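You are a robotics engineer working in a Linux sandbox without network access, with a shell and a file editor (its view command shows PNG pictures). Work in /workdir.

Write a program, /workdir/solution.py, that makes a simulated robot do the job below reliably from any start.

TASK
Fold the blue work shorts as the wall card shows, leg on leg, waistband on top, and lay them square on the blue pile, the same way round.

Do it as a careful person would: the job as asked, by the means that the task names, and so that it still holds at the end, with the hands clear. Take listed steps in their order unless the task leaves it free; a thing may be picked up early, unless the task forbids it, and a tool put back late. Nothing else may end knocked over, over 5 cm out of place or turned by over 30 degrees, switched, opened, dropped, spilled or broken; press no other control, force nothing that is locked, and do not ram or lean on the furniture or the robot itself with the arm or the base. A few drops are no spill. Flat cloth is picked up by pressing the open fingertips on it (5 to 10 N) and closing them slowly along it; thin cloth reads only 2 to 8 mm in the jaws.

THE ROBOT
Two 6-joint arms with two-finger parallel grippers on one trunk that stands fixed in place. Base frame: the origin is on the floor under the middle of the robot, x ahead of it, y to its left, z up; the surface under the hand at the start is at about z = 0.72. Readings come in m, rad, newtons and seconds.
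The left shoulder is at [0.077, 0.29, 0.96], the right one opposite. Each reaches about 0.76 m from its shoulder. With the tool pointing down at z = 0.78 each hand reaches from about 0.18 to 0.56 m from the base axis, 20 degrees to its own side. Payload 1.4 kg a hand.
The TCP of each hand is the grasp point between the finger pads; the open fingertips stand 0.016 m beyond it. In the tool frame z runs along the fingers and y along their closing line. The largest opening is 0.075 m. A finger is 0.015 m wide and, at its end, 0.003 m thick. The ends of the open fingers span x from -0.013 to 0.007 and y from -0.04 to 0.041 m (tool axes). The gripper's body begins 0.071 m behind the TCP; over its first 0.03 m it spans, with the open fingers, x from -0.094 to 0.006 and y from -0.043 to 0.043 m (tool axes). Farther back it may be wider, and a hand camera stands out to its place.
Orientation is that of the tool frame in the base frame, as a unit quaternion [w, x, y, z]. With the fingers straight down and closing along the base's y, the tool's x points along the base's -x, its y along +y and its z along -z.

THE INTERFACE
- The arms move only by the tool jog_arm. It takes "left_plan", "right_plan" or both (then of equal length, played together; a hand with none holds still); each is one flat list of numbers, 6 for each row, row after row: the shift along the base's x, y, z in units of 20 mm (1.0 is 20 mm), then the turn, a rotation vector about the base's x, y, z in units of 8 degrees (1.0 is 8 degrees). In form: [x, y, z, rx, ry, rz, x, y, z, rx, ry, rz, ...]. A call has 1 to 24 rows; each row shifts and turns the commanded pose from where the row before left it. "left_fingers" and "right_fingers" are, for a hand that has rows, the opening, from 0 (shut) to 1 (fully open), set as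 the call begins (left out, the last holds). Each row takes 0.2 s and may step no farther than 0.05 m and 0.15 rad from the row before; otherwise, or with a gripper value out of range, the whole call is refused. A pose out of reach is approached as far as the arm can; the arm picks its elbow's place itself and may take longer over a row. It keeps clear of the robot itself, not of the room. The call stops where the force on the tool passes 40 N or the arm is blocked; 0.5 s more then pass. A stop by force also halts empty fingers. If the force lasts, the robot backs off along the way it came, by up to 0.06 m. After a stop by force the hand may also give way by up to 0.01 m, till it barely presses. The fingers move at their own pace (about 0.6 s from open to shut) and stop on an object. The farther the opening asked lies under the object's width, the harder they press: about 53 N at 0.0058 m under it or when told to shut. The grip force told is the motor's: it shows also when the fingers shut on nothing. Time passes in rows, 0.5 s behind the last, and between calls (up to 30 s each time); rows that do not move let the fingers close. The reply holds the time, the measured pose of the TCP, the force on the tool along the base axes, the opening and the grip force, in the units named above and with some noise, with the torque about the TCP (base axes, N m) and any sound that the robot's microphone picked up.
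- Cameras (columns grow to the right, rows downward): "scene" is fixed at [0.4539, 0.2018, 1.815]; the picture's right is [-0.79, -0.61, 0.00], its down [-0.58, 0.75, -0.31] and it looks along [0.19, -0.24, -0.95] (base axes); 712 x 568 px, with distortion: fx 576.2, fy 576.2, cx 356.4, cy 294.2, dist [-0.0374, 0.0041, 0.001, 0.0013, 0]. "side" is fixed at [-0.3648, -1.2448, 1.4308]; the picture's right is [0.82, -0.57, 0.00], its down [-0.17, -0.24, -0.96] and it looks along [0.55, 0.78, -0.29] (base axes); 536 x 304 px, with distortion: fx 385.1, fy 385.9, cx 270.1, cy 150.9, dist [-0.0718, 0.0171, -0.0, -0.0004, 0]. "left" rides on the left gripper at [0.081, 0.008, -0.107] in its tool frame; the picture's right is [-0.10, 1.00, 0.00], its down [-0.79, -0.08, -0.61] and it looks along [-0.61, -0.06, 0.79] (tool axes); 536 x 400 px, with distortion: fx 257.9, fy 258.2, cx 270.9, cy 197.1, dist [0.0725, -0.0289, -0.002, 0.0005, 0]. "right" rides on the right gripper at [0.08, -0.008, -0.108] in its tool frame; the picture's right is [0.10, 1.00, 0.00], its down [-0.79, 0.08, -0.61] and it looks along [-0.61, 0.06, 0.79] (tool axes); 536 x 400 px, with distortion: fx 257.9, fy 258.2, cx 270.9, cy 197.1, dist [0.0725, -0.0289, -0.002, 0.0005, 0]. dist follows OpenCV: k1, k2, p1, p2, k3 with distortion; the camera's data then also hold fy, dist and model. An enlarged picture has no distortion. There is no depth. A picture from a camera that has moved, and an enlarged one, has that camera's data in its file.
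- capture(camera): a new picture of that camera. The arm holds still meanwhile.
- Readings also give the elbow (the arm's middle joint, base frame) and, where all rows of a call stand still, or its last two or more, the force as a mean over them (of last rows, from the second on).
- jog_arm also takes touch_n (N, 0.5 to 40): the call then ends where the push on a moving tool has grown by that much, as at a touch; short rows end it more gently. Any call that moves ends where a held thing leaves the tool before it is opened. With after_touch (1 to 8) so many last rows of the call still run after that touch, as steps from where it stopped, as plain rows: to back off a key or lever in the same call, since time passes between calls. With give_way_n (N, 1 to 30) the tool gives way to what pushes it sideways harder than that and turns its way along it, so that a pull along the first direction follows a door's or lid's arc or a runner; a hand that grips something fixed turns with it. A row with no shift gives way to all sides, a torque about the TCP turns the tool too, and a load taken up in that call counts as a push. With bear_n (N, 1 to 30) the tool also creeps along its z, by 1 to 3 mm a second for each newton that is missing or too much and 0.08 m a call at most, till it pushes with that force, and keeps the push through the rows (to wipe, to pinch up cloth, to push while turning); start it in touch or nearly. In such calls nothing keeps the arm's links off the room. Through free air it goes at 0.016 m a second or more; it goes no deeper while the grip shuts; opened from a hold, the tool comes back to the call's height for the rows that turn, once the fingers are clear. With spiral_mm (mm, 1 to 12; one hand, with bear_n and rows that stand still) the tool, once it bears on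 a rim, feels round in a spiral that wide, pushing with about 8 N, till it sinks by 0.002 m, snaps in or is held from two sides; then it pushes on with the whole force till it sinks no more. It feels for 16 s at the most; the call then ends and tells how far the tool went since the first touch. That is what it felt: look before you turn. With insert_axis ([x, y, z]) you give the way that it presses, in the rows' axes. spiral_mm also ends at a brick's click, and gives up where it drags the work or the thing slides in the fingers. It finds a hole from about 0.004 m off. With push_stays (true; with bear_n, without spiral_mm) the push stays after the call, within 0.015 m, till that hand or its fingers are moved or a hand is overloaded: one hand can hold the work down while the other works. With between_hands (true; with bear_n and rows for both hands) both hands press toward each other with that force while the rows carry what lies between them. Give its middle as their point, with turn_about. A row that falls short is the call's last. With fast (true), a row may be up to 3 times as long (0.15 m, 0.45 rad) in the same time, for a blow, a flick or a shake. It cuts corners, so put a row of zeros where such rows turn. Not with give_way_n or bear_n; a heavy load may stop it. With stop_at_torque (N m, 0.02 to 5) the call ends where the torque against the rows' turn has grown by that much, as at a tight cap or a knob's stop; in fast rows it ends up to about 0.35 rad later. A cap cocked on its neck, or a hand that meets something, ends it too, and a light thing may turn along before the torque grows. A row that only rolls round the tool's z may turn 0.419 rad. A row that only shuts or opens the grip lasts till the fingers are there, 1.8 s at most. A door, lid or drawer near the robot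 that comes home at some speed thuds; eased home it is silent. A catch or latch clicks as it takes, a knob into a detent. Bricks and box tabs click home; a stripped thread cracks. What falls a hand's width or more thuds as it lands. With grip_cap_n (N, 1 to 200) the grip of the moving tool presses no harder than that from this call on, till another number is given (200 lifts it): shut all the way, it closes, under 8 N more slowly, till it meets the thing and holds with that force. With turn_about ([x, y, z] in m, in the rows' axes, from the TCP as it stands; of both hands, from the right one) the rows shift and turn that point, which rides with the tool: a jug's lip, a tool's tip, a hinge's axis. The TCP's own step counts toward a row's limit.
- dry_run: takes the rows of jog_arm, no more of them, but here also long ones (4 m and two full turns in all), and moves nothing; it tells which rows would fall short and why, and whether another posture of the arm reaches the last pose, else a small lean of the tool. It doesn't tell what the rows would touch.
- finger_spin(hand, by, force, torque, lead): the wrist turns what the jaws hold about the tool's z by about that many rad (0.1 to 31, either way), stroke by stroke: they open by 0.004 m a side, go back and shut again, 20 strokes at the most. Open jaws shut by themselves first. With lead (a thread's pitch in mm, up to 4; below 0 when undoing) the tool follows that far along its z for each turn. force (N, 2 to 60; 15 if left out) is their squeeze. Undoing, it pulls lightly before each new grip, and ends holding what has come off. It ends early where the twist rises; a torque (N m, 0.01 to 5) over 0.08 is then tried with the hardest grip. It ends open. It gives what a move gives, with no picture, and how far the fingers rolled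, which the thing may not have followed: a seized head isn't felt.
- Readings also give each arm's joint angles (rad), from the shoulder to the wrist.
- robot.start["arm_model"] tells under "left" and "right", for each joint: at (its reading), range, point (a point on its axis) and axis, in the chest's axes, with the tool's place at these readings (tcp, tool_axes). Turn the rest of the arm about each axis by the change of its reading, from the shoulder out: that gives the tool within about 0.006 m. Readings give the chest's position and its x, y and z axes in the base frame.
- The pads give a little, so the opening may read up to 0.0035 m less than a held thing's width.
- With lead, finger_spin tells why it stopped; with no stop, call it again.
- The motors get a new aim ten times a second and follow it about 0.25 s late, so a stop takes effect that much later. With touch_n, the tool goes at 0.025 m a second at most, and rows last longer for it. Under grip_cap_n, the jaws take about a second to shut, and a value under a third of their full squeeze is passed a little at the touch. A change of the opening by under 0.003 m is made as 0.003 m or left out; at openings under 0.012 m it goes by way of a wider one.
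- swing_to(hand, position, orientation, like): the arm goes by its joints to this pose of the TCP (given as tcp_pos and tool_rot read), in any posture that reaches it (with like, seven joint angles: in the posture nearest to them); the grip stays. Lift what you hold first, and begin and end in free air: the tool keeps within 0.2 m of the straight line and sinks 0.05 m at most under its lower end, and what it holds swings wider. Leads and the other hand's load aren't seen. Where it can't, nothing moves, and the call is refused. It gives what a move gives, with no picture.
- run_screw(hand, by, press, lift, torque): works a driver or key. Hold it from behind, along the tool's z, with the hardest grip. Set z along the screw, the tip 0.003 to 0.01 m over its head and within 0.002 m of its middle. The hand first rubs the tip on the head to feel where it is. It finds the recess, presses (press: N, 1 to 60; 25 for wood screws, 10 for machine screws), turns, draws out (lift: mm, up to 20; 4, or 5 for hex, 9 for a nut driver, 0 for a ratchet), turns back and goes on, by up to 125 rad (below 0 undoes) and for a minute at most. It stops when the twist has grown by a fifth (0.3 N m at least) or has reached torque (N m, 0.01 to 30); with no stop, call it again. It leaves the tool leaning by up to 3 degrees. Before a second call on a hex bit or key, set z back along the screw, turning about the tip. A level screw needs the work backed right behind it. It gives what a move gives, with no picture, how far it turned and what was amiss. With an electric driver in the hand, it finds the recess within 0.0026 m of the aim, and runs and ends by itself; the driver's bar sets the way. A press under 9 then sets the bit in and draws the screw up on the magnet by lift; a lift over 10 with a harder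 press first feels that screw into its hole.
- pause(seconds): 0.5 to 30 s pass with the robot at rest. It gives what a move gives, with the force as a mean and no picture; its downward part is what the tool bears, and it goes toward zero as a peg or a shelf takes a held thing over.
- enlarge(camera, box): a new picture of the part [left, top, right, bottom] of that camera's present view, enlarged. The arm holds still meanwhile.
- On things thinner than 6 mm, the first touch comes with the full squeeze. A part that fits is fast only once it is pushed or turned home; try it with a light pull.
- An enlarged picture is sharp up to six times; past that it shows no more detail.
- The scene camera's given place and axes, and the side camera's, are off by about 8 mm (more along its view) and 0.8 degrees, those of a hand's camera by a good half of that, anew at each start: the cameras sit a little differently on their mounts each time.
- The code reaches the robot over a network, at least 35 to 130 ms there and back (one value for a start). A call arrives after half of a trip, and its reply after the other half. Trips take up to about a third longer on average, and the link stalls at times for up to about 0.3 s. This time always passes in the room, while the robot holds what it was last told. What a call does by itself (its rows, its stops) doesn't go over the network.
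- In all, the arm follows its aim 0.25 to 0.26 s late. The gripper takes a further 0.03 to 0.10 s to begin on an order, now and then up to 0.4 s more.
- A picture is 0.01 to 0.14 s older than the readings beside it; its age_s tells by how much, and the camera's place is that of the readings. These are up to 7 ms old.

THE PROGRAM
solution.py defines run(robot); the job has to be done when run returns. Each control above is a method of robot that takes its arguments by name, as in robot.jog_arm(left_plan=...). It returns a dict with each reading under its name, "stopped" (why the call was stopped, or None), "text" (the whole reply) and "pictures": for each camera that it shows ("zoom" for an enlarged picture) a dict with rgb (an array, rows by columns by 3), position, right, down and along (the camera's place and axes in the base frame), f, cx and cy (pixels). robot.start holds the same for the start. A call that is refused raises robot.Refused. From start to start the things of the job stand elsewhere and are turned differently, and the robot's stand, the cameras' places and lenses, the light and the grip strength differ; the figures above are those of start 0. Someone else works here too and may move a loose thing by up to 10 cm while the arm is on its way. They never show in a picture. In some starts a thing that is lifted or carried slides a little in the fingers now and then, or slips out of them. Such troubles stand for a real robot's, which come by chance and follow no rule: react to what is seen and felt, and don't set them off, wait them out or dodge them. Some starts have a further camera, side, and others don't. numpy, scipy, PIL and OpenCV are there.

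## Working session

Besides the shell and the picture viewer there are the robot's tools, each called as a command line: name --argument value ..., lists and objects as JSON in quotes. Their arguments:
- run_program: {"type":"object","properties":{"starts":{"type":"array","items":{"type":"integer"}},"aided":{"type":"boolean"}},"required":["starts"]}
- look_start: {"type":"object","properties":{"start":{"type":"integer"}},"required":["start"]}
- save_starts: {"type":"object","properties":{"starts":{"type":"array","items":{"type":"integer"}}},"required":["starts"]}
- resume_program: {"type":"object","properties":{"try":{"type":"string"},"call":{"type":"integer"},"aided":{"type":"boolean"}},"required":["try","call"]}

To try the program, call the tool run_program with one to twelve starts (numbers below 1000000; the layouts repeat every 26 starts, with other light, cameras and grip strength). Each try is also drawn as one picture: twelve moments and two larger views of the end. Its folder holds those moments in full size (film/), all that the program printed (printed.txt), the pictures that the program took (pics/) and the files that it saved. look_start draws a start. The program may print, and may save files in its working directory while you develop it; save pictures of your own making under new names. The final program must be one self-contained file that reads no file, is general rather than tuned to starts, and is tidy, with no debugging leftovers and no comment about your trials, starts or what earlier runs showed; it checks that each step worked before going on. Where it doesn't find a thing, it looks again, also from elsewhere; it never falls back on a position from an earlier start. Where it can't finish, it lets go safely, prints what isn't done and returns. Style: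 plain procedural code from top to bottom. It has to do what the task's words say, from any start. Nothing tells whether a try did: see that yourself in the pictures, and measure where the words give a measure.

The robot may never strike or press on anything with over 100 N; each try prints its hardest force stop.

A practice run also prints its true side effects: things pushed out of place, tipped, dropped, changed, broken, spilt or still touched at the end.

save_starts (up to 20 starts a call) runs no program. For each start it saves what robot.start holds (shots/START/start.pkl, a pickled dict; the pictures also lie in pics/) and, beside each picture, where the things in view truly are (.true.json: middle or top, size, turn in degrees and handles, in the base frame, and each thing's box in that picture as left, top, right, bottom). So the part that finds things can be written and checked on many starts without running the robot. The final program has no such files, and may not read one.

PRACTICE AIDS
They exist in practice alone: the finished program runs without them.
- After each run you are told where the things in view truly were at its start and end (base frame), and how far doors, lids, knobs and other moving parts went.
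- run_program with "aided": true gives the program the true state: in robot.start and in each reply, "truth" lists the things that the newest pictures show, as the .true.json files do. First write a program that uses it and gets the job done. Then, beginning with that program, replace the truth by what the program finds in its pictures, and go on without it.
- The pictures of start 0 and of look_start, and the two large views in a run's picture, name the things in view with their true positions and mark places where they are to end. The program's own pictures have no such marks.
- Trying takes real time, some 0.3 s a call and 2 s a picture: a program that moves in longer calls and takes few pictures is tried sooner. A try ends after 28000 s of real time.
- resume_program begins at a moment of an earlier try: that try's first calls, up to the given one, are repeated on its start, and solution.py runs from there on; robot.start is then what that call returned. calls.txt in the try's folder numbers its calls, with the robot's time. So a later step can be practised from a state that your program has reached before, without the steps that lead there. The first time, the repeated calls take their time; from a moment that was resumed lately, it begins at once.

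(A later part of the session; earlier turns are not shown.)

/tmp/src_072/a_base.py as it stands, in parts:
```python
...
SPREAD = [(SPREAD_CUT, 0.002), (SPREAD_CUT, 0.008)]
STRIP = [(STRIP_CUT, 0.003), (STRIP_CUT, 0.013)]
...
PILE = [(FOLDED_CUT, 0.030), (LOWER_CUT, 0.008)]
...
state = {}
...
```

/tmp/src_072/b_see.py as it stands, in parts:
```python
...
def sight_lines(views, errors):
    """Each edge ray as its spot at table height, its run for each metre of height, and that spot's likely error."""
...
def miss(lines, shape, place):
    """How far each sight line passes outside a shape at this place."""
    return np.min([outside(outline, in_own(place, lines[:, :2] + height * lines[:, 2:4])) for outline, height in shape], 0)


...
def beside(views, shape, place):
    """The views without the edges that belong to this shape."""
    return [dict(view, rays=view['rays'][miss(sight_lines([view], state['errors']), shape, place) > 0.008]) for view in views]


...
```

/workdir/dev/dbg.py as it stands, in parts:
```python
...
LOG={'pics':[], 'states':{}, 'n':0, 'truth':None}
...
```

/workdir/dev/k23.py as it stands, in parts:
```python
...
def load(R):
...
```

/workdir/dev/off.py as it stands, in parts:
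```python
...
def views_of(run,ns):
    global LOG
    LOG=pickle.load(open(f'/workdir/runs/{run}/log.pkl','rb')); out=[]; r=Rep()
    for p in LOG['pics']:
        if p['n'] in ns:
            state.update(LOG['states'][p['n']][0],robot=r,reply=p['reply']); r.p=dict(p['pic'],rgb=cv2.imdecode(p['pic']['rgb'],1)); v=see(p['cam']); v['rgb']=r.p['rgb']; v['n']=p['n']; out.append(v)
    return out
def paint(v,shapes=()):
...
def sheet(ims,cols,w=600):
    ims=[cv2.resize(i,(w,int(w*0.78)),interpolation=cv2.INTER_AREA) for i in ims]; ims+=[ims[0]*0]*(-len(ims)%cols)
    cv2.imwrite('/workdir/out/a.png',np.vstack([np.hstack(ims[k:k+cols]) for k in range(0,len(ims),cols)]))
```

```bash
cd /workdir && cat runs/076_start335/log.txt | cut -c1-300 | tail -30; cat runs/076_start335/printed.txt | tail -5; ls runs/076_start335/pics | tail -8; cat dev/mk.py; cat dev/k11.py; cat dev/q3.py
```

```text
#82 press        t=106.1 l p=[0.239 0.26  0.721] e=[ 0.  3. -2.] r=[ 0.  0. -0.] z=[-0.  0. -1.] F=[-1.6, 0.0, 10.3] w=0.0448
#82 press        t=106.1 r p=[ 0.234 -0.146  0.719] e=[ 0. -1. -6.] r=[-1.  0.  0.] z=[ 0.08 -0.01 -1.  ] F=[-0.9, -0.9, 10.3] w=0.0451
#83 pinch        t=108.5 l p=[0.251 0.259 0.721] e=[12.  2. -2.] r=[ 1. -2. -1.] z=[ 0.04  0.01 -1.  ] F=[0.2, -0.4, 10.2] w=0.0028
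#83 pinch        t=108.5 r p=[ 0.243 -0.144  0.72 ] e=[ 8.  1. -5.] r=[-1. -2.  0.] z=[ 0.12 -0.02 -0.99] F=[-0.4, -0.4, 9.6] w=0.0031
#84 fold_leg_on_leg t=110.7 l p=[0.242 0.256 0.809] e=[  4.  -1. -11.] r=[-1. -1. -1.] z=[-0.32 -0.01 -0.95] F=[-3.1, -1.1, -1.4] w=0.0028
#84 fold_leg_on_leg t=110.7 r p=[ 0.246 -0.161  0.884] e=[  2.   3. -16.] r=[ 0. -0.  1.] z=[-0.25  0.   -0.97] F=[-1.4, -1.7, -1.6] w=0.0031
#85 fold_leg_on_leg t=112.7 l p=[0.27  0.257 0.941] e=[-5.  1.  1.] r=[-1.  2.  0.] z=[-0.04 -0.02 -1.  ] F=[0.2, 0.9, -3.8] w=0.0028
#85 fold_leg_on_leg t=112.7 r p=[ 0.225 -0.146  1.067] e=[ 0.  2. -3.] r=[-0.  2. -0.] z=[ 0.23 -0.   -0.97] F=[1.1, 0.0, -3.3] w=0.0031
#88 TRUTH fold_leg_on_leg [[0.224, -0.189, 1.072], [0.664, -0.164, 0.724], [0.488, 0.292, 0.726], [0.259, 0.28, 0.946]] top 1.072 centre [0.368 0.046] open 0.67
#88 locate fold_leg_on_leg ['s', 'l', 'r'] guess [ 0.345 -0.191 96.   ] -> [ 0.351 -0.208 97.265] agree 0.86 differ 0.02 doubt [0.043 0.053 0.166] n 259
#88 locate update_ends ['s', 'l', 'r'] guess [ 0.351 -0.208 97.265] -> [ 0.345 -0.207 96.205] agree 1.00 differ 0.00 doubt [0.071 0.045 0.345] n 135
#88 locate update_ends ['s', 'l', 'r'] guess [ 0.351 -0.208 97.265] -> [ 0.347 -0.194 95.731] agree 1.00 differ 0.00 doubt [0.074 0.104 0.587] n 112
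#89 fold_leg_on_leg t=117.4 l p=[0.446 0.259 0.772] e=[-4.  1.  2.] r=[-0.  1.  0.] z=[-0.39 -0.01 -0.92] F=[-7.1, 0.7, -0.2] w=0.0028
#89 fold_leg_on_leg t=117.4 r p=[ 0.587 -0.139  0.784] e=[-5. -0. -1.] r=[-0.  1. -1.] z=[ 0.18  0.05 -0.98] F=[-10.4, -3.0, -1.2] w=0.0031
#92 TRUTH fold_leg_on_leg [[0.58, -0.167, 0.802], [0.664, -0.164, 0.724], [0.488, 0.293, 0.725], [0.441, 0.281, 0.784]] top 0.802 centre [0.448 0.049] open 0.52
#92 locate update_ends ['s', 'l', 'r'] guess [ 0.345 -0.207 96.205] -> [ 0.35  -0.207 96.624] agree 1.00 differ 0.00 doubt [0.239 0.112 0.877] n 45
#92 locate update_ends ['s', 'l', 'r'] guess [ 0.347 -0.194 95.731] -> [ 0.349 -0.197 95.947] agree 1.00 differ 0.00 doubt [0.067 0.124 0.61 ] n 49
#93 fold_leg_on_leg t=119.5 l p=[0.478 0.264 0.739] e=[-1.  2.  3.] r=[0. 1. 0.] z=[-0.34 -0.   -0.94] F=[-6.9, 0.7, 0.4] w=0.0028
#93 fold_leg_on_leg t=119.5 r p=[ 0.631 -0.138  0.734] e=[-6. -1. -2.] r=[-0.  2.  0.] z=[ 0.32  0.1  -0.94] F=[-11.0, -2.6, 0.7] w=0.0031
#94 fold_leg_on_leg t=120.8 l p=[0.483 0.263 0.739] e=[-2.  1.  3.] r=[0. 0. 0.] z=[-0.33 -0.01 -0.94] F=[-3.2, 0.5, -0.6] w=0.0188
#94 fold_leg_on_leg t=120.8 r p=[ 0.645 -0.136  0.741] e=[3. 0. 5.] r=[ 1. -1.  0.] z=[ 0.35  0.11 -0.93] F=[-3.8, -1.4, 0.1] w=0.019
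#95 fold_leg_on_leg t=122.1 l p=[0.495 0.264 0.784] e=[-4.  2. -2.] r=[1. 1. 0.] z=[-0.25 -0.01 -0.97] F=[10.2, -2.7, -0.5] w=0.0188
#95 fold_leg_on_leg t=122.1 r p=[ 0.66  -0.138  0.788] e=[ 3. -2.  2.] r=[-0. -0.  0.] z=[ 0.4   0.11 -0.91] F=[3.3, 2.5, -0.8] w=0.019
#96 stand_back   t=125.8 l p=[0.256 0.263 1.05 ] e=[1. 3. 0.] r=[-1.  1. -0.] z=[ 0.29 -0.16 -0.94] F=[0.7, -0.3, -2.2] w=0.0748
#96 stand_back   t=125.8 r p=[ 0.259 -0.261  1.054] e=[ 4. -1.  4.] r=[-0. -1.  0.] z=[ 0.32  0.14 -0.94] F=[0.0, 1.0, 0.8] w=0.075
#99 TRUTH fold_leg_on_leg [[0.683, -0.146, 0.73], [0.665, -0.164, 0.722], [0.488, 0.293, 0.723], [0.487, 0.294, 0.735]] top 0.747 centre [0.468 0.052] open 0.51
#99 locate find_strip ['s', 'l', 'r'] guess [ 0.351 -0.208 97.265] -> [ 0.359 -0.204 97.656] agree 0.83 differ 0.01 doubt [0.043 0.054 0.203] n 351
#99 STICKS 48.1
#100 stand_back   t=128.2 l p=[0.253 0.26  1.05 ] e=[-2.  0. -0.] r=[ 0.  0. -0.] z=[ 0.31 -0.14 -0.94] F=[0.0, -0.1, -1.2] w=0.0748
#100 stand_back   t=128.2 r p=[ 0.256 -0.262  1.047] e=[ 1. -2. -3.] r=[0. 1. 0.] z=[ 0.3   0.14 -0.94] F=[0.8, -0.8, -0.8] w=0.075
# 77 hover True ["left hand out of reach, approached as far as the arm can: row 12 (row 12: the arm would meet the robot's body; short by 0.004 m and 0.0 rad)", "right hand out of reach, approached as far as the arm can: row 12 (row 12: the arm would meet the robot's body; short by 0.014 m and 0.0 rad)"]
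Not done: folding leg on leg, folding in half, laying square on the pile; the legs do not lie on each other.
105_right.json
105_right.png
111_scene.json
111_scene.png
112_left.json
112_left.png
113_right.json
113_right.png
import sys,glob,pickle,base64,os
# mk.py final | dev [entry.py] [RUN:CALL ...]
core=''.join(open(f).read() for f in sorted(glob.glob('/workdir/src/*.py')))
a=sys.argv[1:]
if a[0]=='final': out=core
else:
    core=core.replace('    return place if agrees >',"    state['fit'] = agrees, differs, doubt, len(near)\n    return place if agrees >")
    out=core+open('/workdir/dev/dbg.py').read(); res=[]
    kf='/workdir/dev/keys.pkl'; K=pickle.load(open(kf,'rb')) if os.path.exists(kf) else {}
    for d in os.listdir('/workdir/shots'):
        if int(d) not in K: st=pickle.load(open(f'/workdir/shots/{d}/start.pkl','rb')); K[int(d)]=st['left_joint angles']+st['right_joint angles']+st['left_wrist_force']+st['right_wrist_force']+list(st['pictures']['scene']['position'])
    pickle.dump(K,open(kf,'wb')); K={k:[round(float(x),3) for x in v] for k,v in K.items()}
    out+=f'''
KEYS={K}
def start_number():
    st=state['robot'].start; v=np.r_[st['left_joint angles'],st['right_joint angles'],st['left_wrist_force'],st['right_wrist_force'],st['pictures']['scene']['position']]
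    return min(KEYS,key=lambda k:(np.abs(v-KEYS[k])*np.r_[[1]*14,[0.002]*6,[1]*3]).sum())
'''
    for x in a[1:]:
        if x.endswith('.py'): out+='\n'+open(x).read()
        else:
            run,n=x.split(':'); L=pickle.load(open(f'/workdir/runs/{run}/log.pkl','rb')); res.append((int(n),)+L['states'][int(n)])
    if res: out+='\nRESUME='+repr(base64.b64encode(pickle.dumps(res)))+'\n'
open('/workdir/solution.py','w').write(out); compile(out,'s','exec')
"final placing in the true pile frame"
exec(open('/workdir/dev/off.py').read())
import re
rows=[]
for R in sys.argv[1:]:
  for d in sorted(glob.glob(f'/workdir/runs/{R}_*'),key=lambda s:int(s.split('start')[1])):
    L=pickle.load(open(d+'/log.pkl','rb')); T=open(d+'/log.txt').read().split('\n'); TP=L.get('pile')
    tr={p['n']:t for p in L['pics'] for t in p['truth'] or [] if 'own_corners' in t}
    t=tr[max(tr)]
    if t['lies_open']>0.4: print(d,'not folded'); continue
    o=in_own(TP,np.array(t['own_corners']+[t['neck']]+t['corners'])[:,:2])*1e3; B,B1,A1,A,N=o[:5]; K=o[5:]
    nl=K[np.argmin(K[:,0]-K[:,1])]; nr=K[np.argmin(K[:,0]+K[:,1])]
    hs=[direction(N-(A+A1)/2)-90,direction(N-nl),direction(nl-nr)-90]; h=np.mean(hs[:2])
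    lo,hi=o.min(0),o.max(0); q=o@spin(h); size=q.max(0)-q.min(0); mid=spin(h)@((q.max(0)+q.min(0))/2)
    tow=[l for l in T if l.startswith('TOW')]; own=np.array(re.findall(r'\[(.*?)\]',tow[-1])[1].split(),float)*1e3 if tow else np.zeros(2)
    print(f"{d.split('/')[-1]:12s} headings {np.round(hs,1)} edges {(np.r_[lo,hi]-[-139,-158.5,139,158.5]).round()} size {(size-(278,317)).round()} mid {mid.round()} centre {(in_own(TP,t['centre'][:2])*1e3).round()} nl {nl.round()} nr {nr.round()} own {own.round()} top {t['top_z']}")
    rows.append([*hs,*(size-(278,317)),*mid])
r=np.array(rows); print(r.mean(0).round(1),r.std(0).round(1))
_centred=centred
def centred(hitch,pile):
    r=_centred(hitch,pile); tpacket()
    lines = sight_lines(state['views'], state['errors']); spots = in_own(pile, lines[:, :2] + 0.035 * lines[:, 2:4]); w=within(spots, (-0.08, 0.04, -0.22, -0.11))
    to_go = hitch + UNFURLING - in_own(state['pile'], where('left')[0][:2])
    say('CENTRED',np.r_[hitch*1e3,(r-hitch)[1]*1e3,np.median(spots[w,1])*1e3,to_go*1e3,w.sum(),np.median(lines[w,2:4]@spin(pile[2])[:,1])*100,in_own(state['pile'],pile[:2])*1e3].round(1).tolist()); return r
```

View /workdir/runs/076_start335/film.png

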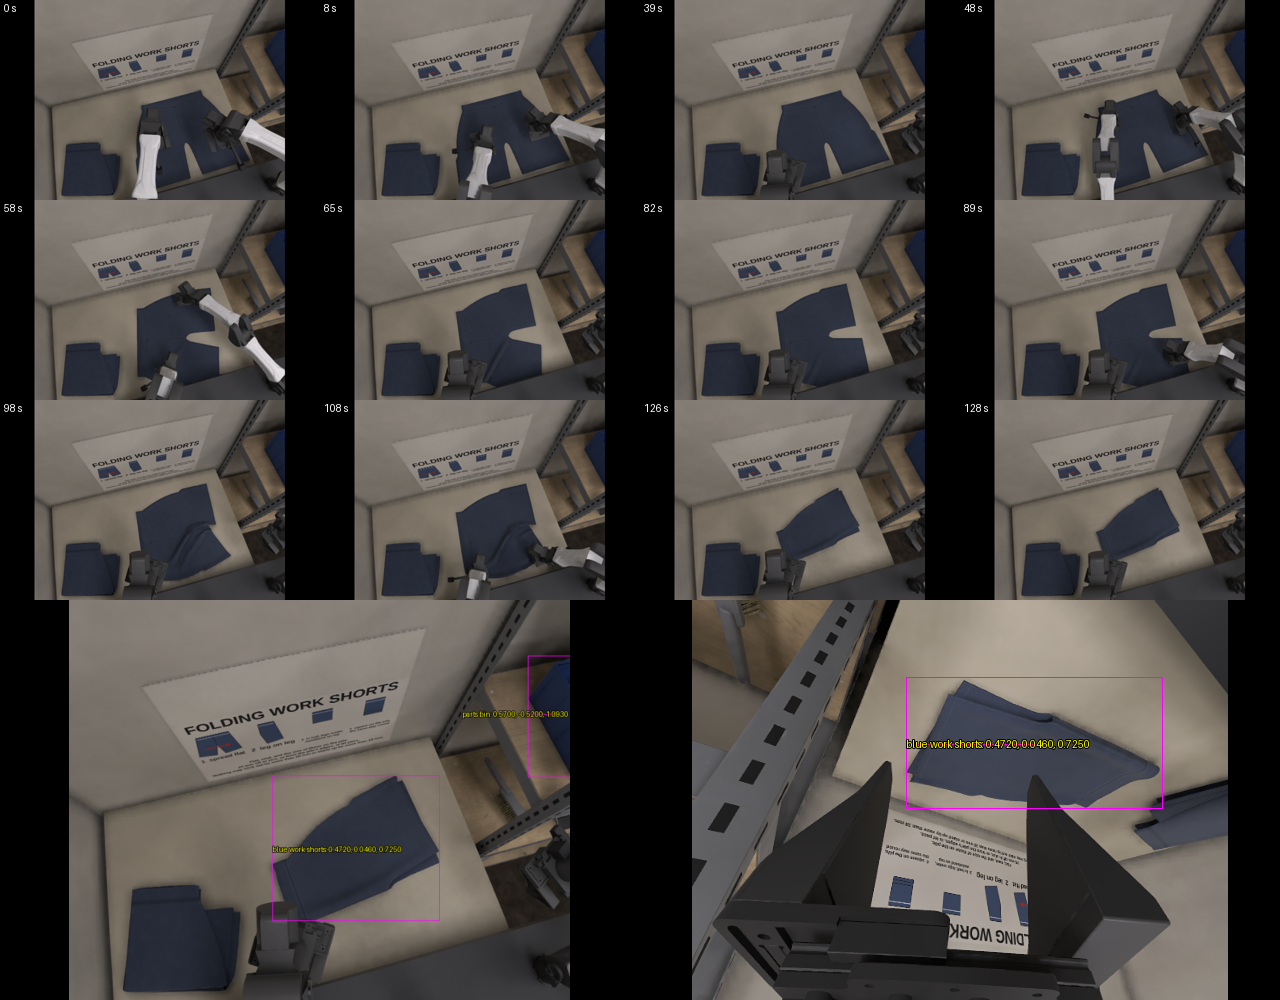

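```bash
cd /workdir && cat dev/off.py | head -60; grep -h "STICKS" runs/07[26]_*/log.txt runs/063_*/log.txt | awk '{print $3}' | tr '\n' ' '
```

```text
"offline replay of the views of a run"
import sys,glob,pickle; sys.path.insert(0,'/workdir/dev')
exec(''.join(open(f).read() for f in sorted(glob.glob('/workdir/src/*.py'))))
np.set_printoptions(precision=3,suppress=True,linewidth=200)
class Rep:
    def capture(s,camera): return {'pictures':{camera:s.p}}
def views_of(run,ns):
    global LOG
    LOG=pickle.load(open(f'/workdir/runs/{run}/log.pkl','rb')); out=[]; r=Rep()
    for p in LOG['pics']:
        if p['n'] in ns:
            state.update(LOG['states'][p['n']][0],robot=r,reply=p['reply']); r.p=dict(p['pic'],rgb=cv2.imdecode(p['pic']['rgb'],1)); v=see(p['cam']); v['rgb']=r.p['rgb']; v['n']=p['n']; out.append(v)
    return out
def paint(v,shapes=()):
    im=cv2.convertScaleAbs(v['rgb'][:,:,::-1],alpha=190/np.percentile(v['rgb'],90)).astype(float)
    im[v['labels']>0]=im[v['labels']>0]*0.7+[70,0,0]; im[v['labels']<0]=im[v['labels']<0]*0.7+[0,60,0]; im=np.ascontiguousarray(im.astype(np.uint8))
    pos,ax=viewpoint(v,state['errors'])
    for shape,place in shapes:
        if place is None: continue
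        for o,h in shape:
            P=on_table(place,rim(o)[0]); a=(np.c_[P,np.full(len(P),TABLE+h)]-pos)@ax; a=a[(a[:,2]>0.02)&(np.hypot(a[:,0],a[:,1])<1.4*a[:,2])]
            if len(a):
                for x,y in cv2.projectPoints(a,np.zeros(3),np.zeros(3),v['lens'],v['bend'])[0][:,0]: cv2.circle(im,(int(x),int(y)),1,(0,0,255),-1)
    cv2.putText(im,'#%d'%v['n'],(3,16),0,0.55,(0,0,255),2); return im
def sheet(ims,cols,w=600):
    ims=[cv2.resize(i,(w,int(w*0.78)),interpolation=cv2.INTER_AREA) for i in ims]; ims+=[ims[0]*0]*(-len(ims)%cols)
    cv2.imwrite('/workdir/out/a.png',np.vstack([np.hstack(ims[k:k+cols]) for k in range(0,len(ims),cols)]))
2.4 7.3 2.3 3.6 4.9 2.3 8.1 8.4 7.2 10.7 4.0 16.1 5.8 13.1 3.0 12.2 1.7 4.2 4.2 7.0 16.0 9.2 5.6 8.0 2.5 8.3 4.4 5.6 8.6 18.2 2.4 10.8 3.2 17.2 4.5 15.4 2.0 4.3 4.5 8.3 2.1 16.2 2.5 7.7 2.2 8.3 48.1 4.3 11.0 2.0 5.7 8.4 18.9 4.7 4.0 3.6 14.0 7.6 14.1 4.5 6.1 2.8 18.6 2.4 7.9 1.3 5.5 4.4 2.3 10.1 12.5 
```

```bash
cd /workdir && python dev/k11.py 072; python dev/k11.py 063; python dev/k11.py 075; python dev/k11.py 069
```

```text
072_start313 headings [ 0.7 -0.4  1.3] edges [ 2. -8. -3. -3.] size [-6.  5.] mid [-1. -5.] centre [-17.  19.] nl [-137.  156.] nr [-131. -126.] own [-95. 116.] top 0.784
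072_start314 headings [-1.6 -2.8 -3.1] edges [ -6.   7. -10.   6.] size [-13.  -7.] mid [-8.  6.] centre [-25.  26.] nl [-130.  164.] nr [-145. -108.] own [-90. 126.] top 0.784
072_start315 headings [-0.1  2.4  0.9] edges [-5. 17.  2.  3.] size [  4. -16.] mid [-1.  8.] centre [-18.  29.] nl [-144.  149.] nr [-140. -106.] own [-92. 114.] top 0.779
072_start317 headings [-1.7 -3.3 -5.4] edges [-6.  0.  5.  3.] size [ 7. -3.] mid [2. 1.] centre [-12.  26.] nl [-120.  162.] nr [-145. -112.] own [-97. 118.] top 0.779
072_start321 headings [-0.5 -1.4 -1.4] edges [ 3. -1.  7. -1.] size [ 3. -3.] mid [ 6. -2.] centre [-13.  24.] nl [-130.  158.] nr [-136. -124.] own [-92. 123.] top 0.779
072_start322 headings [-0.   0.6 -0.4] edges [ 4.  6.  1. -2.] size [-2. -8.] mid [2. 2.] centre [-12.  25.] nl [-133.  149.] nr [-135. -116.] own [-92.  98.] top 0.782
072_start323 headings [3.6 1.9 0.4] edges [ 9. -4.  1.  1.] size [-7.  2.] mid [ 2. -5.] centre [-12.  19.] nl [-130.  148.] nr [-128. -125.] own [-88. 106.] top 0.783
072_start325 headings [-0.8  0.9 -0.1] edges [ -4. -13.  -2. -22.] size [ 2. -9.] mid [ -3. -17.] centre [-17.   9.] nl [-142.  132.] nr [-143. -132.] own [-89. 106.] top 0.785
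072_start330 headings [-2.4 -2.4 -1.1] edges [ 3.  2.  2. -2.] size [ -6. -11.] mid [-0. -2.] centre [-16.  22.] nl [-130.  156.] nr [-136. -126.] own [-85. 121.] top 0.777
072_start331 headings [-0.7 -0.1 -1.4] edges [ 1. 19.  0.  1.] size [ -1. -17.] mid [ 1. 11.] centre [-11.  30.] nl [-132.  158.] nr [-138.  -96.] own [-93. 112.] top 0.779
072_start335 headings [-4.7 -4.5 -6.5] edges [-15.  -5.   7.   7.] size [1. 4.] mid [-5. -0.] centre [-15.  32.] nl [-122.  166.] nr [-154. -109.] own [-78. 136.] top 0.782
072_start337 headings [ 1.7 -1.6 -1.8] edges [-2.  4. -5. -6.] size [ -3. -10.] mid [-3. -1.] centre [-21.  19.] nl [-132.  152.] nr [-141. -124.] own [-92. 118.] top 0.779
[-0.5 -0.9 -1.5 -1.7 -5.9 -0.6 -0.5] [2.  2.1 2.3 5.3 7.  3.6 6.8]
063_start9   headings [-2.3 -2.  -2.4] edges [ 1. 14.  6. -2.] size [ -2. -22.] mid [4. 5.] centre [-9. 25.] nl [-127.  157.] nr [-138. -102.] own [-89. 121.] top 0.778
063_start11  headings [4.5 3.7 3.1] edges [ 7.  6.  2. 12.] size [-13.   0.] mid [6. 3.] centre [-11.  27.] nl [-132.  151.] nr [-117. -124.] own [-89. 105.] top 0.783
063_start18  headings [-3.6 -3.7 -4.7] edges [-13.   0.   2.  -2.] size [ -0. -14.] mid [-6. -4.] centre [-19.  18.] nl [-130.  156.] nr [-152. -111.] own [-87. 124.] top 0.778
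063_start23  headings [-2.2 -2.9 -0.9] edges [6. 6. 8. 0.] size [  3. -10.] mid [5. 2.] centre [-8. 28.] nl [-128.  159.] nr [-133. -125.] own [-85. 121.] top 0.782
063_start24  headings [-1.4 -2.6  5.2] edges [-5.  6. -5. -2.] size [  6. -15.] mid [-8.  0.] centre [-24.  22.] nl [-144.  156.] nr [-118. -129.] own [-91. 118.] top 0.789
063_start25  headings [ 0.8 -1.4 -0.8] edges [  8.  -0.  -1. -18.] size [-10. -17.] mid [ 4. -9.] centre [-13.   9.] nl [-127.  139.] nr [-131. -135.] own [-93. 111.] top 0.778
063_start31  headings [ 3.8  1.9 -0.4] edges [ -2. -11.   7.  13.] size [15. 19.] mid [-1. -3.] centre [-20.  24.] nl [-139.  157.] nr [-141. -132.] own [-99. 120.] top 0.778
063_start32  headings [ 0.1 -0.5 -0.1] edges [ 3.  6. -4. -3.] size [-6. -9.] mid [-1.  2.] centre [-22.  21.] nl [-136.  156.] nr [-136. -128.] own [-91. 118.] top 0.78
063_start36  headings [-2.4 -3.  -1.4] edges [  3.  -7.   3. -10.] size [ -0. -10.] mid [  2. -11.] centre [-13.  11.] nl [-129.  149.] nr [-136. -135.] own [-91. 110.] top 0.788
063_start39  headings [-5.7 -5.6 -4. ] edges [-14.  -9.   5.   1.] size [ 3. -6.] mid [-9. -9.] centre [-21.  19.] nl [-133.  160.] nr [-153. -123.] own [-83. 115.] top 0.785
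063_start41  headings [-0.2  0.  -0.2] edges [-4.  1. -6. -6.] size [-2. -7.] mid [-5. -2.] centre [-23.  21.] nl [-142.  153.] nr [-143. -124.] own [-91. 114.] top 0.78
063_start45  headings [2.4 1.9 2.8] edges [-2. 14.  7.  5.] size [  2. -10.] mid [4. 7.] centre [-13.  30.] nl [-141.  155.] nr [-128. -111.] own [-95. 109.] top 0.777
[-0.5 -1.2 -0.3 -0.5 -8.3 -0.3 -1.5] [2.9 2.6 2.8 7.  9.9 5.2 5.4]
075_start315 headings [4.  4.  0.9] edges [11.  3.  2. 20.] size [-7. 11.] mid [4. 6.] centre [-13.  32.] nl [-128.  161.] nr [-123. -116.] own [-84. 122.] top 0.783
075_start317 headings [ 5.7  3.2 -1.4] edges [13.  1.  5. 26.] size [-2. 25.] mid [4. 9.] centre [-10.  37.] nl [-119.  171.] nr [-126. -106.] own [-86. 134.] top 0.778
/workdir/runs/075_start321 not folded
075_start323 headings [ 1.1  0.1 -1.1] edges [ -0.  -7. -15. -17.] size [-14. -10.] mid [ -8. -13.] centre [-17.   7.] nl [-134.  136.] nr [-139. -121.] own [-89. 101.] top 0.781
075_start325 headings [-0.3 -1.1  0.3] edges [ -1. -15. -17. -27.] size [-13. -14.] mid [-10. -22.] centre [-28.  -2.] nl [-140.  131.] nr [-139. -150.] own [-89. 104.] top 0.783
075_start331 headings [3.5 0.7 2.7] edges [-1.  2. -6.  3.] size [-12.  -1.] mid [-2. -0.] centre [-17.  22.] nl [-140.  153.] nr [-127. -122.] own [-90. 113.] top 0.783
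075_start335 headings [2.3 4.5 2.5] edges [ 6.  7.  2. 16.] size [-7.  4.] mid [7. 7.] centre [-9. 35.] nl [-133.  152.] nr [-122. -121.] own [-77. 129.] top 0.778
075_start337 headings [ 4.3  3.1 -0.1] edges [ -3. -11. -12.   9.] size [-3. 15.] mid [-12.  -7.] centre [-21.  23.] nl [-141.  148.] nr [-142. -127.] own [-85. 124.] top 0.778
[ 2.9  2.1  0.5 -8.2  4.1 -2.4 -2.9] [ 1.9  2.   1.5  4.5 13.   6.9 10.6]
069_start213 headings [0.2 0.7 0.4] edges [-5. -1. -6.  1.] size [-1.  1.] mid [-4. -1.] centre [-21.  23.] nl [-144.  151.] nr [-142. -119.] own [-100.  118.] top 0.779
069_start219 headings [-3.  -4.2 -4.9] edges [ -9. -11.  -6.  -5.] size [-11.  -4.] mid [-7. -9.] centre [-25.  12.] nl [-125.  154.] nr [-148. -119.] own [-88. 121.] top 0.784
069_start263 headings [1.3 2.1 1.1] edges [ 2. 17.  2.  7.] size [ -1. -13.] mid [3. 9.] centre [-13.  34.] nl [-137.  155.] nr [-132. -105.] own [-89. 118.] top 0.779
[-0.5 -0.5 -1.1 -4.5 -5.2 -3.  -0.3] [1.8 2.7 2.7 4.9 5.7 4.4 7.5]
```

```bash
cd /workdir && cat > /tmp/s1.py <<'E'
exec(open('/workdir/dev/off.py').read())
V=views_of('076_start335',[97,98,99])
pl=np.array([0.359,-0.204,97.656])
print(state['pile'],LOG.get('pile'))
B=beside(V,PILE,state['pile'])
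for v in B:
    l=sight_lines([v],state['errors']); m=miss(l,STRIP,pl); k=(m>0.025)&(m<0.15); print(v['camera'],len(m),k.sum(),np.c_[l[k,:2],m[k],miss(l[k],PILE,state['pile'])][::3])
ims=[]
for v,b in zip(V,B):
    im=paint(v,[(STRIP,pl),(PILE,state['pile'])]); l=sight_lines([b],state['errors']); m=miss(l,STRIP,pl); k=(m>0.025)&(m<0.15)
    if k.any():
        for x,y in cv2.projectPoints(b['rays'][k],np.zeros(3),np.zeros(3),v['lens'],v['bend'])[0][:,0]: cv2.circle(im,(int(x),int(y)),3,(0,255,255),1)
    ims.append(im)
sheet(ims,3,560)
E
python /tmp/s1.py
```

```text
[ 0.35   0.569 -8.158] [ 0.365  0.561 -9.   ]
scene 350 0 []
left 211 0 []
right 216 99 [[ 0.365 -0.207  0.035  0.621]
 [ 0.358 -0.207  0.042  0.621]
 [ 0.346 -0.194  0.051  0.609]
 [ 0.344 -0.181  0.05   0.597]
 [ 0.342 -0.167  0.049  0.583]
 [ 0.34  -0.152  0.048  0.569]
 [ 0.337 -0.137  0.046  0.555]
 [ 0.335 -0.123  0.045  0.541]
 [ 0.332 -0.108  0.045  0.526]
 [ 0.328 -0.09   0.045  0.51 ]
 [ 0.324 -0.073  0.045  0.493]
 [ 0.319 -0.058  0.046  0.479]
 [ 0.311 -0.043  0.044  0.466]
 [ 0.308 -0.026  0.038  0.449]
 [ 0.306 -0.006  0.036  0.431]
 [ 0.303  0.011  0.037  0.415]
 [ 0.3    0.029  0.037  0.398]
 [ 0.297  0.051  0.037  0.377]
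 [ 0.294  0.07   0.037  0.36 ]
 [ 0.29   0.095  0.037  0.337]
 [ 0.287  0.114  0.037  0.319]
 [ 0.284  0.135  0.037  0.3  ]
 [ 0.281  0.157  0.037  0.279]
 [ 0.278  0.181  0.036  0.256]
 [ 0.275  0.203  0.036  0.236]
 [ 0.273  0.224  0.035  0.216]
 [ 0.271  0.246  0.034  0.196]
 [ 0.272  0.263  0.03   0.179]
 [ 0.304  0.386  0.091  0.054]
 [ 0.291  0.389  0.097  0.054]
 [ 0.274  0.396  0.106  0.051]
 [ 0.261  0.402  0.116  0.049]
 [ 0.239  0.41   0.132  0.048]]
```

View /workdir/out/a.png

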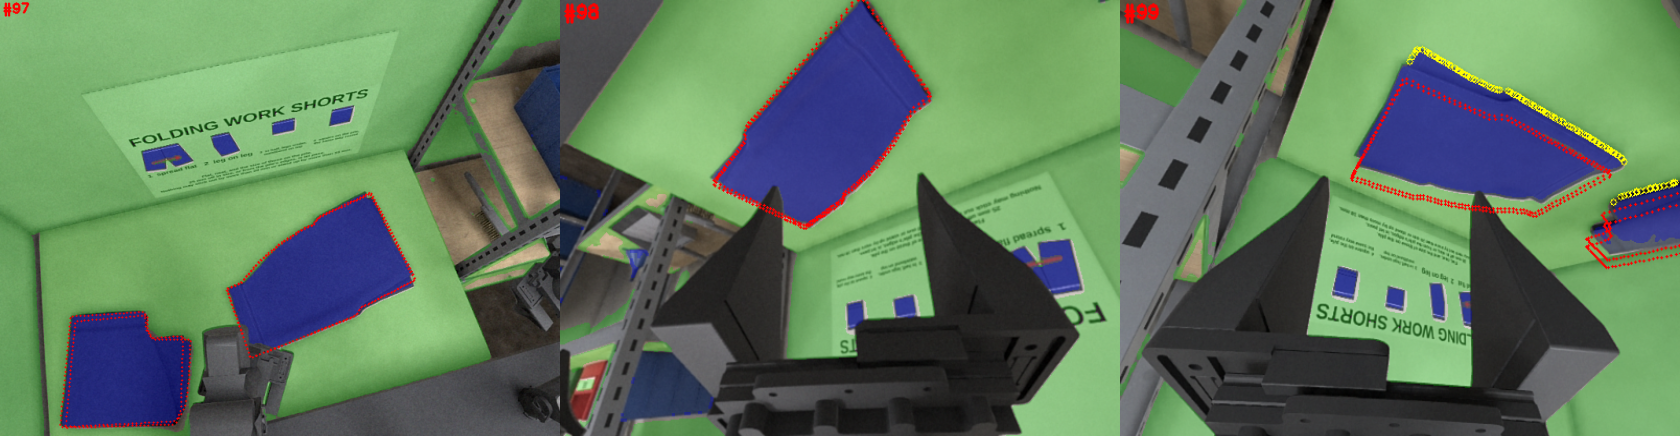

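```bash
cd /workdir && cat > /tmp/s2.py <<'E'
exec(open('/workdir/dev/off.py').read())
L=pickle.load(open('/workdir/runs/076_start335/log.pkl','rb'))
for p in L['pics']:
    if p['cam']=='right': print(p['n'],np.array(p['reply']['right_joint angles']),np.array(p['reply']['right_tcp_pos']),p['pic'].get('age_s'),p['reply']['t'], p['reply']['right_wrist_force'])
print(L['states'][99][0]['errors'])
E
python /tmp/s2.py; grep -n "adjust\|ADJ\|fits" runs/076_start335/log.txt | cut -c1-250 | head; grep "locate" runs/076_start335/log.txt | cut -c1-200
```

```text
#24 locate find_pile ['s', 'l', 'r', 'l'] guess [0.369 0.578 1.87 ] -> [ 0.353  0.575 -8.387] agree 0.81 differ 0.00 doubt [0.044 0.044 0.24 ] n 492
#29 locate <lambda> ['s', 'l', 'r'] guess [0.177 0.019 2.036] -> [0.178 0.02  1.872] agree 0.82 differ 0.00 doubt [0.035 0.027 0.12 ] n 495
#49 locate bring_leg ['s', 'l', 'r'] guess [ 0.436 -0.193 90.036] -> [ 0.385 -0.191 85.924] agree 1.00 differ 0.00 doubt [0.076 0.055 0.243] n 200
#49 locate bring_leg ['s', 'l', 'r'] guess [ 0.307 -0.168 60.924] -> [ 0.338 -0.183 71.035] agree 0.92 differ 0.00 doubt [0.072 0.061 0.442] n 152
#63 locate bring_leg ['s', 'l', 'r'] guess [ 0.385 -0.191 85.924] -> [ 0.376 -0.194 82.421] agree 1.00 differ 0.00 doubt [0.069 0.062 0.395] n 169
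#76 locate bring_leg ['s', 'l', 'r'] guess [ 0.553 -0.155 90.421] -> [  0.533  -0.093 110.331] agree 1.00 differ 0.00 doubt [0.066 0.089 0.579] n 132
#80 locate find_again ['s', 'l', 'r'] guess [ 0.385 -0.191 85.924] -> [ 0.439 -0.19  91.321] agree 1.00 differ 0.00 doubt [0.111 0.061 0.523] n 62
#80 locate find_again ['s', 'l', 'r'] guess [  0.533  -0.093 110.331] -> [  0.535  -0.072 110.07 ] agree 0.86 differ 0.00 doubt [0.044 0.044 0.426] n 95
#88 locate fold_leg_on_leg ['s', 'l', 'r'] guess [ 0.345 -0.191 96.   ] -> [ 0.351 -0.208 97.265] agree 0.86 differ 0.02 doubt [0.043 0.053 0.166] n 259
#88 locate update_ends ['s', 'l', 'r'] guess [ 0.351 -0.208 97.265] -> [ 0.345 -0.207 96.205] agree 1.00 differ 0.00 doubt [0.071 0.045 0.345] n 135
#88 locate update_ends ['s', 'l', 'r'] guess [ 0.351 -0.208 97.265] -> [ 0.347 -0.194 95.731] agree 1.00 differ 0.00 doubt [0.074 0.104 0.587] n 112
#92 locate update_ends ['s', 'l', 'r'] guess [ 0.345 -0.207 96.205] -> [ 0.35  -0.207 96.624] agree 1.00 differ 0.00 doubt [0.239 0.112 0.877] n 45
#92 locate update_ends ['s', 'l', 'r'] guess [ 0.347 -0.194 95.731] -> [ 0.349 -0.197 95.947] agree 1.00 differ 0.00 doubt [0.067 0.124 0.61 ] n 49
#99 locate find_strip ['s', 'l', 'r'] guess [ 0.351 -0.208 97.265] -> [ 0.359 -0.204 97.656] agree 0.83 differ 0.01 doubt [0.043 0.054 0.203] n 351Traceback (most recent call last):
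  File "/tmp/s2.py", line 4, in <module>
    if p['cam']=='right': print(p['n'],np.array(p['reply']['right_joint angles']),np.array(p['reply']['right_tcp_pos']),p['pic'].get('age_s'),p['reply']['t'], p['reply']['right_wrist_force'])
                                                                                           ~~~~~~~~~~^^^^^^^^^^^^^^^^^
KeyError: 'right_tcp_pos'
```

```bash
cd /workdir && cat > /tmp/s2.py <<'E'
exec(open('/workdir/dev/off.py').read())
L=pickle.load(open('/workdir/runs/076_start335/log.pkl','rb'))
for p in L['pics']:
    if p['cam']=='right': print(p['n'],np.array(p['reply']['right_joint angles']),np.array(p['pic']['position']),np.array(p['pic']['along']),p['pic'].get('age_s'))
print(L['states'][99][0]['errors'])
V=views_of('076_start335',[p['n'] for p in L['pics'] if p['cam']=='right' and p['n']>45])
print([v['n'] for v in V])
E
python /tmp/s2.py; sed -n 1,200p runs/076_start335/calls.txt | sed -n '105,116p' | cut -c1-220; cat runs/076_start335/pics/113_right.json | head -c 900
```

```text
2 [0.761 0.274 0.    1.532 1.325 1.566 0.757] [ 0.187 -0.07   1.083] [ 0.611  0.072 -0.788] 0.026
6 [ 0.211 -0.375  0.     1.772  1.408  1.497 -0.297] [ 0.157 -0.32   1.141] [ 0.71   0.451 -0.541] 0.042
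9 [ 0.578 -0.265  0.     1.906  1.234  1.735 -1.005] [ 0.269 -0.304  1.132] [ 0.191  0.615 -0.765] 0.041
12 [ 0.634  0.037  0.     1.881  0.866  1.82  -0.988] [ 0.34  -0.243  1.078] [ 0.272  0.611 -0.743] 0.044
15 [ 0.564  0.407  0.     2.005  0.504  1.71  -1.026] [ 0.379 -0.237  0.934] [ 0.146  0.61  -0.779] 0.031
18 [0.393 0.239 0.    2.028 0.873 1.573 0.375] [ 0.223 -0.192  0.973] [ 0.609  0.07  -0.79 ] 0.036
22 [ 0.85   0.527  0.     0.901  1.1    1.424 -0.4  ] [ 0.344 -0.047  1.105] [ 0.268  0.918 -0.292] 0.039
29 [0.36  0.367 0.    2.087 0.565 1.567 0.374] [ 0.249 -0.189  0.91 ] [ 0.695  0.086 -0.714] 0.021
49 [ 0.218 -0.454  0.     1.84   1.292  1.501 -0.281] [ 0.157 -0.318  1.129] [ 0.775  0.457 -0.437] 0.045
63 [ 0.225 -0.463  0.     1.885  1.271  1.51  -0.271] [ 0.155 -0.317  1.12 ] [ 0.771  0.45  -0.451] 0.033
76 [ 0.202 -0.45   0.     1.857  1.286  1.496 -0.288] [ 0.157 -0.32   1.125] [ 0.77   0.453 -0.449] 0.028
80 [ 0.848 -0.033  0.     2.525  0.466  1.625 -0.7  ] [ 0.222 -0.252  0.923] [ 0.079  0.688 -0.722] 0.038
88 [ 1.016 -0.192  0.     1.623  1.478  1.763 -0.548] [ 0.199 -0.231  1.175] [ 0.173  0.682 -0.71 ] 0.021
92 [ 0.38   1.079  0.     0.853  0.909  1.583 -1.262] [ 0.58  -0.223  0.918] [ 0.101  0.675 -0.731] 0.025
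99 [ 0.197 -0.452  0.     1.848  1.288  1.492 -0.297] [ 0.159 -0.321  1.129] [ 0.777  0.458 -0.433] 0.04
{'scene': array([ 0.   , -0.   ,  0.   ,  0.   , -0.   ,  0.   , -0.   , -0.004,  0.001,  0.001,  0.003, -0.003]), 'left': array([-0.015,  0.012, -0.013,  0.024, -0.016,  0.007, -0.011, -0.007, -0.007,  0.001,  0.001, -0.007]), 'right': array([-0.001,  0.083, -0.091,  0.119,  0.006, -0.02 ,  0.002,  0.004,  0.006, -0.006, -0.005,  0.001])}
[49, 63, 76, 80, 88, 92, 99]
{"position": [0.1587, -0.3206, 1.1285], "right": [-0.5489, 0.8289, -0.1077], "down": [0.3092, 0.3211, 0.8951], "along": [0.7766, 0.458, -0.4326], "f": 257.9, "cx": 270.9, "cy": 197.1, "fy": 258.2, "dist": [0.0725, -0.0289, -0.002, 0.0005, 0], "model": "radial", "age_s": 0.04}
```

```bash
cd /workdir && cat > /tmp/s3.py <<'E'
exec(open('/workdir/dev/off.py').read())
E=pickle.load(open('/workdir/runs/076_start335/log.pkl','rb'))['states'][99][0]
V=views_of('076_start335',[2,6,9,12,15,18,22,29,49])
state['errors']=E['errors']
home=np.array([0.178,0.02,1.9])
sheet([paint(v,[(SPREAD,home if v['n']<40 else np.array([0.385,-0.191,85.9])),(PILE,E['pile'])]) for v in V],3,500)
E
python /tmp/s3.py; grep -n "survey\|FITS\|fits" runs/076_start335/log.txt | cut -c1-260 | tail -12; grep -n "def adjust" -A8 dev/dbg.py
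```

```text
2:#3 survey       t=1.9 r p=[ 0.255 -0.257  1.051] e=[-0.  3.  1.] r=[-0.  0. -0.] z=[ 0.31  0.14 -0.94] F=[0.1, -0.2, -2.6] w=0.075
3:#7 survey       t=4.8 l p=[0.3   0.257 1.011] e=[0. 1. 1.] r=[-0.  0.  0.] z=[ 0.31  0.   -0.95] F=[2.7, -0.4, 2.3] w=0.075
4:#7 survey       t=4.8 r p=[ 0.299 -0.223  1.012] e=[-1.  1.  2.] r=[ 1.  0. -0.] z=[ 0.31  0.01 -0.95] F=[0.0, 0.2, 0.5] w=0.075
5:#10 survey       t=6.2 l p=[0.372 0.203 0.963] e=[-1.  3.  3.] r=[ 0.  0. -0.] z=[ 0.42  0.   -0.91] F=[-2.2, 1.7, -1.2] w=0.075
6:#10 survey       t=6.2 r p=[ 0.384 -0.162  0.962] e=[-3. -2.  2.] r=[0. 0. 0.] z=[ 0.42  0.   -0.91] F=[-3.5, -3.0, -1.9] w=0.075
7:#13 survey       t=7.7 l p=[0.395 0.2   0.816] e=[ 1. -1.  6.] r=[-0. -1.  0.] z=[ 0.27  0.   -0.96] F=[-0.5, -0.4, 1.4] w=0.075
8:#13 survey       t=7.7 r p=[ 0.403 -0.157  0.812] e=[-3.  2.  2.] r=[-0. -0.  0.] z=[ 0.26  0.   -0.97] F=[-0.9, -0.1, 1.1] w=0.075
9:#16 survey       t=11.1 l p=[0.302 0.216 0.85 ] e=[ 2. -0. -0.] r=[ 0. -0. -0.] z=[ 0.01  0.   -1.  ] F=[3.0, -1.3, -0.5] w=0.075
10:#16 survey       t=11.1 r p=[ 0.302 -0.183  0.849] e=[ 2.  1. -1.] r=[-0. -0.  1.] z=[ 0.  0. -1.] F=[2.2, 1.4, -0.2] w=0.075
11:FITS [0.7  0.02 0.49 0.67 0.32 0.96 0.74 0.88 0.68 0.71 0.69 0.62 0.75] 0.63
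16:FITS [0.97 0.11 0.66 0.86 0.81 0.98 0.79 0.92 0.76 0.84 0.88 0.92 0.99 0.67 0.76 0.84 1.  ] 0.81
19:survey [0.177 0.019 2.036] [ 0.35   0.569 -8.158]
64:def adjust(*a):
65-    r=_adjust(*a); say('FITS',np.round(r[1],2),np.mean(r[1]).round(2)); return r
66-_tow=tow_path
67-def tow_path(*a):
68-    r=_tow(*a); say('TOW',*a,'umax',r[:,0].max().round(3),'end heading',round(trail(r,a[1])[-1],1)); return r
69-_look=look
70-def look(*a,**kw):
71-    LOG['truth']=None; v=_look(*a,**kw); tshow(sys._getframe(1).f_code.co_name)
72-    if sys._getframe(1).f_code.co_name in('lay_on_pile','entry','pat_flat'): tpacket()
```

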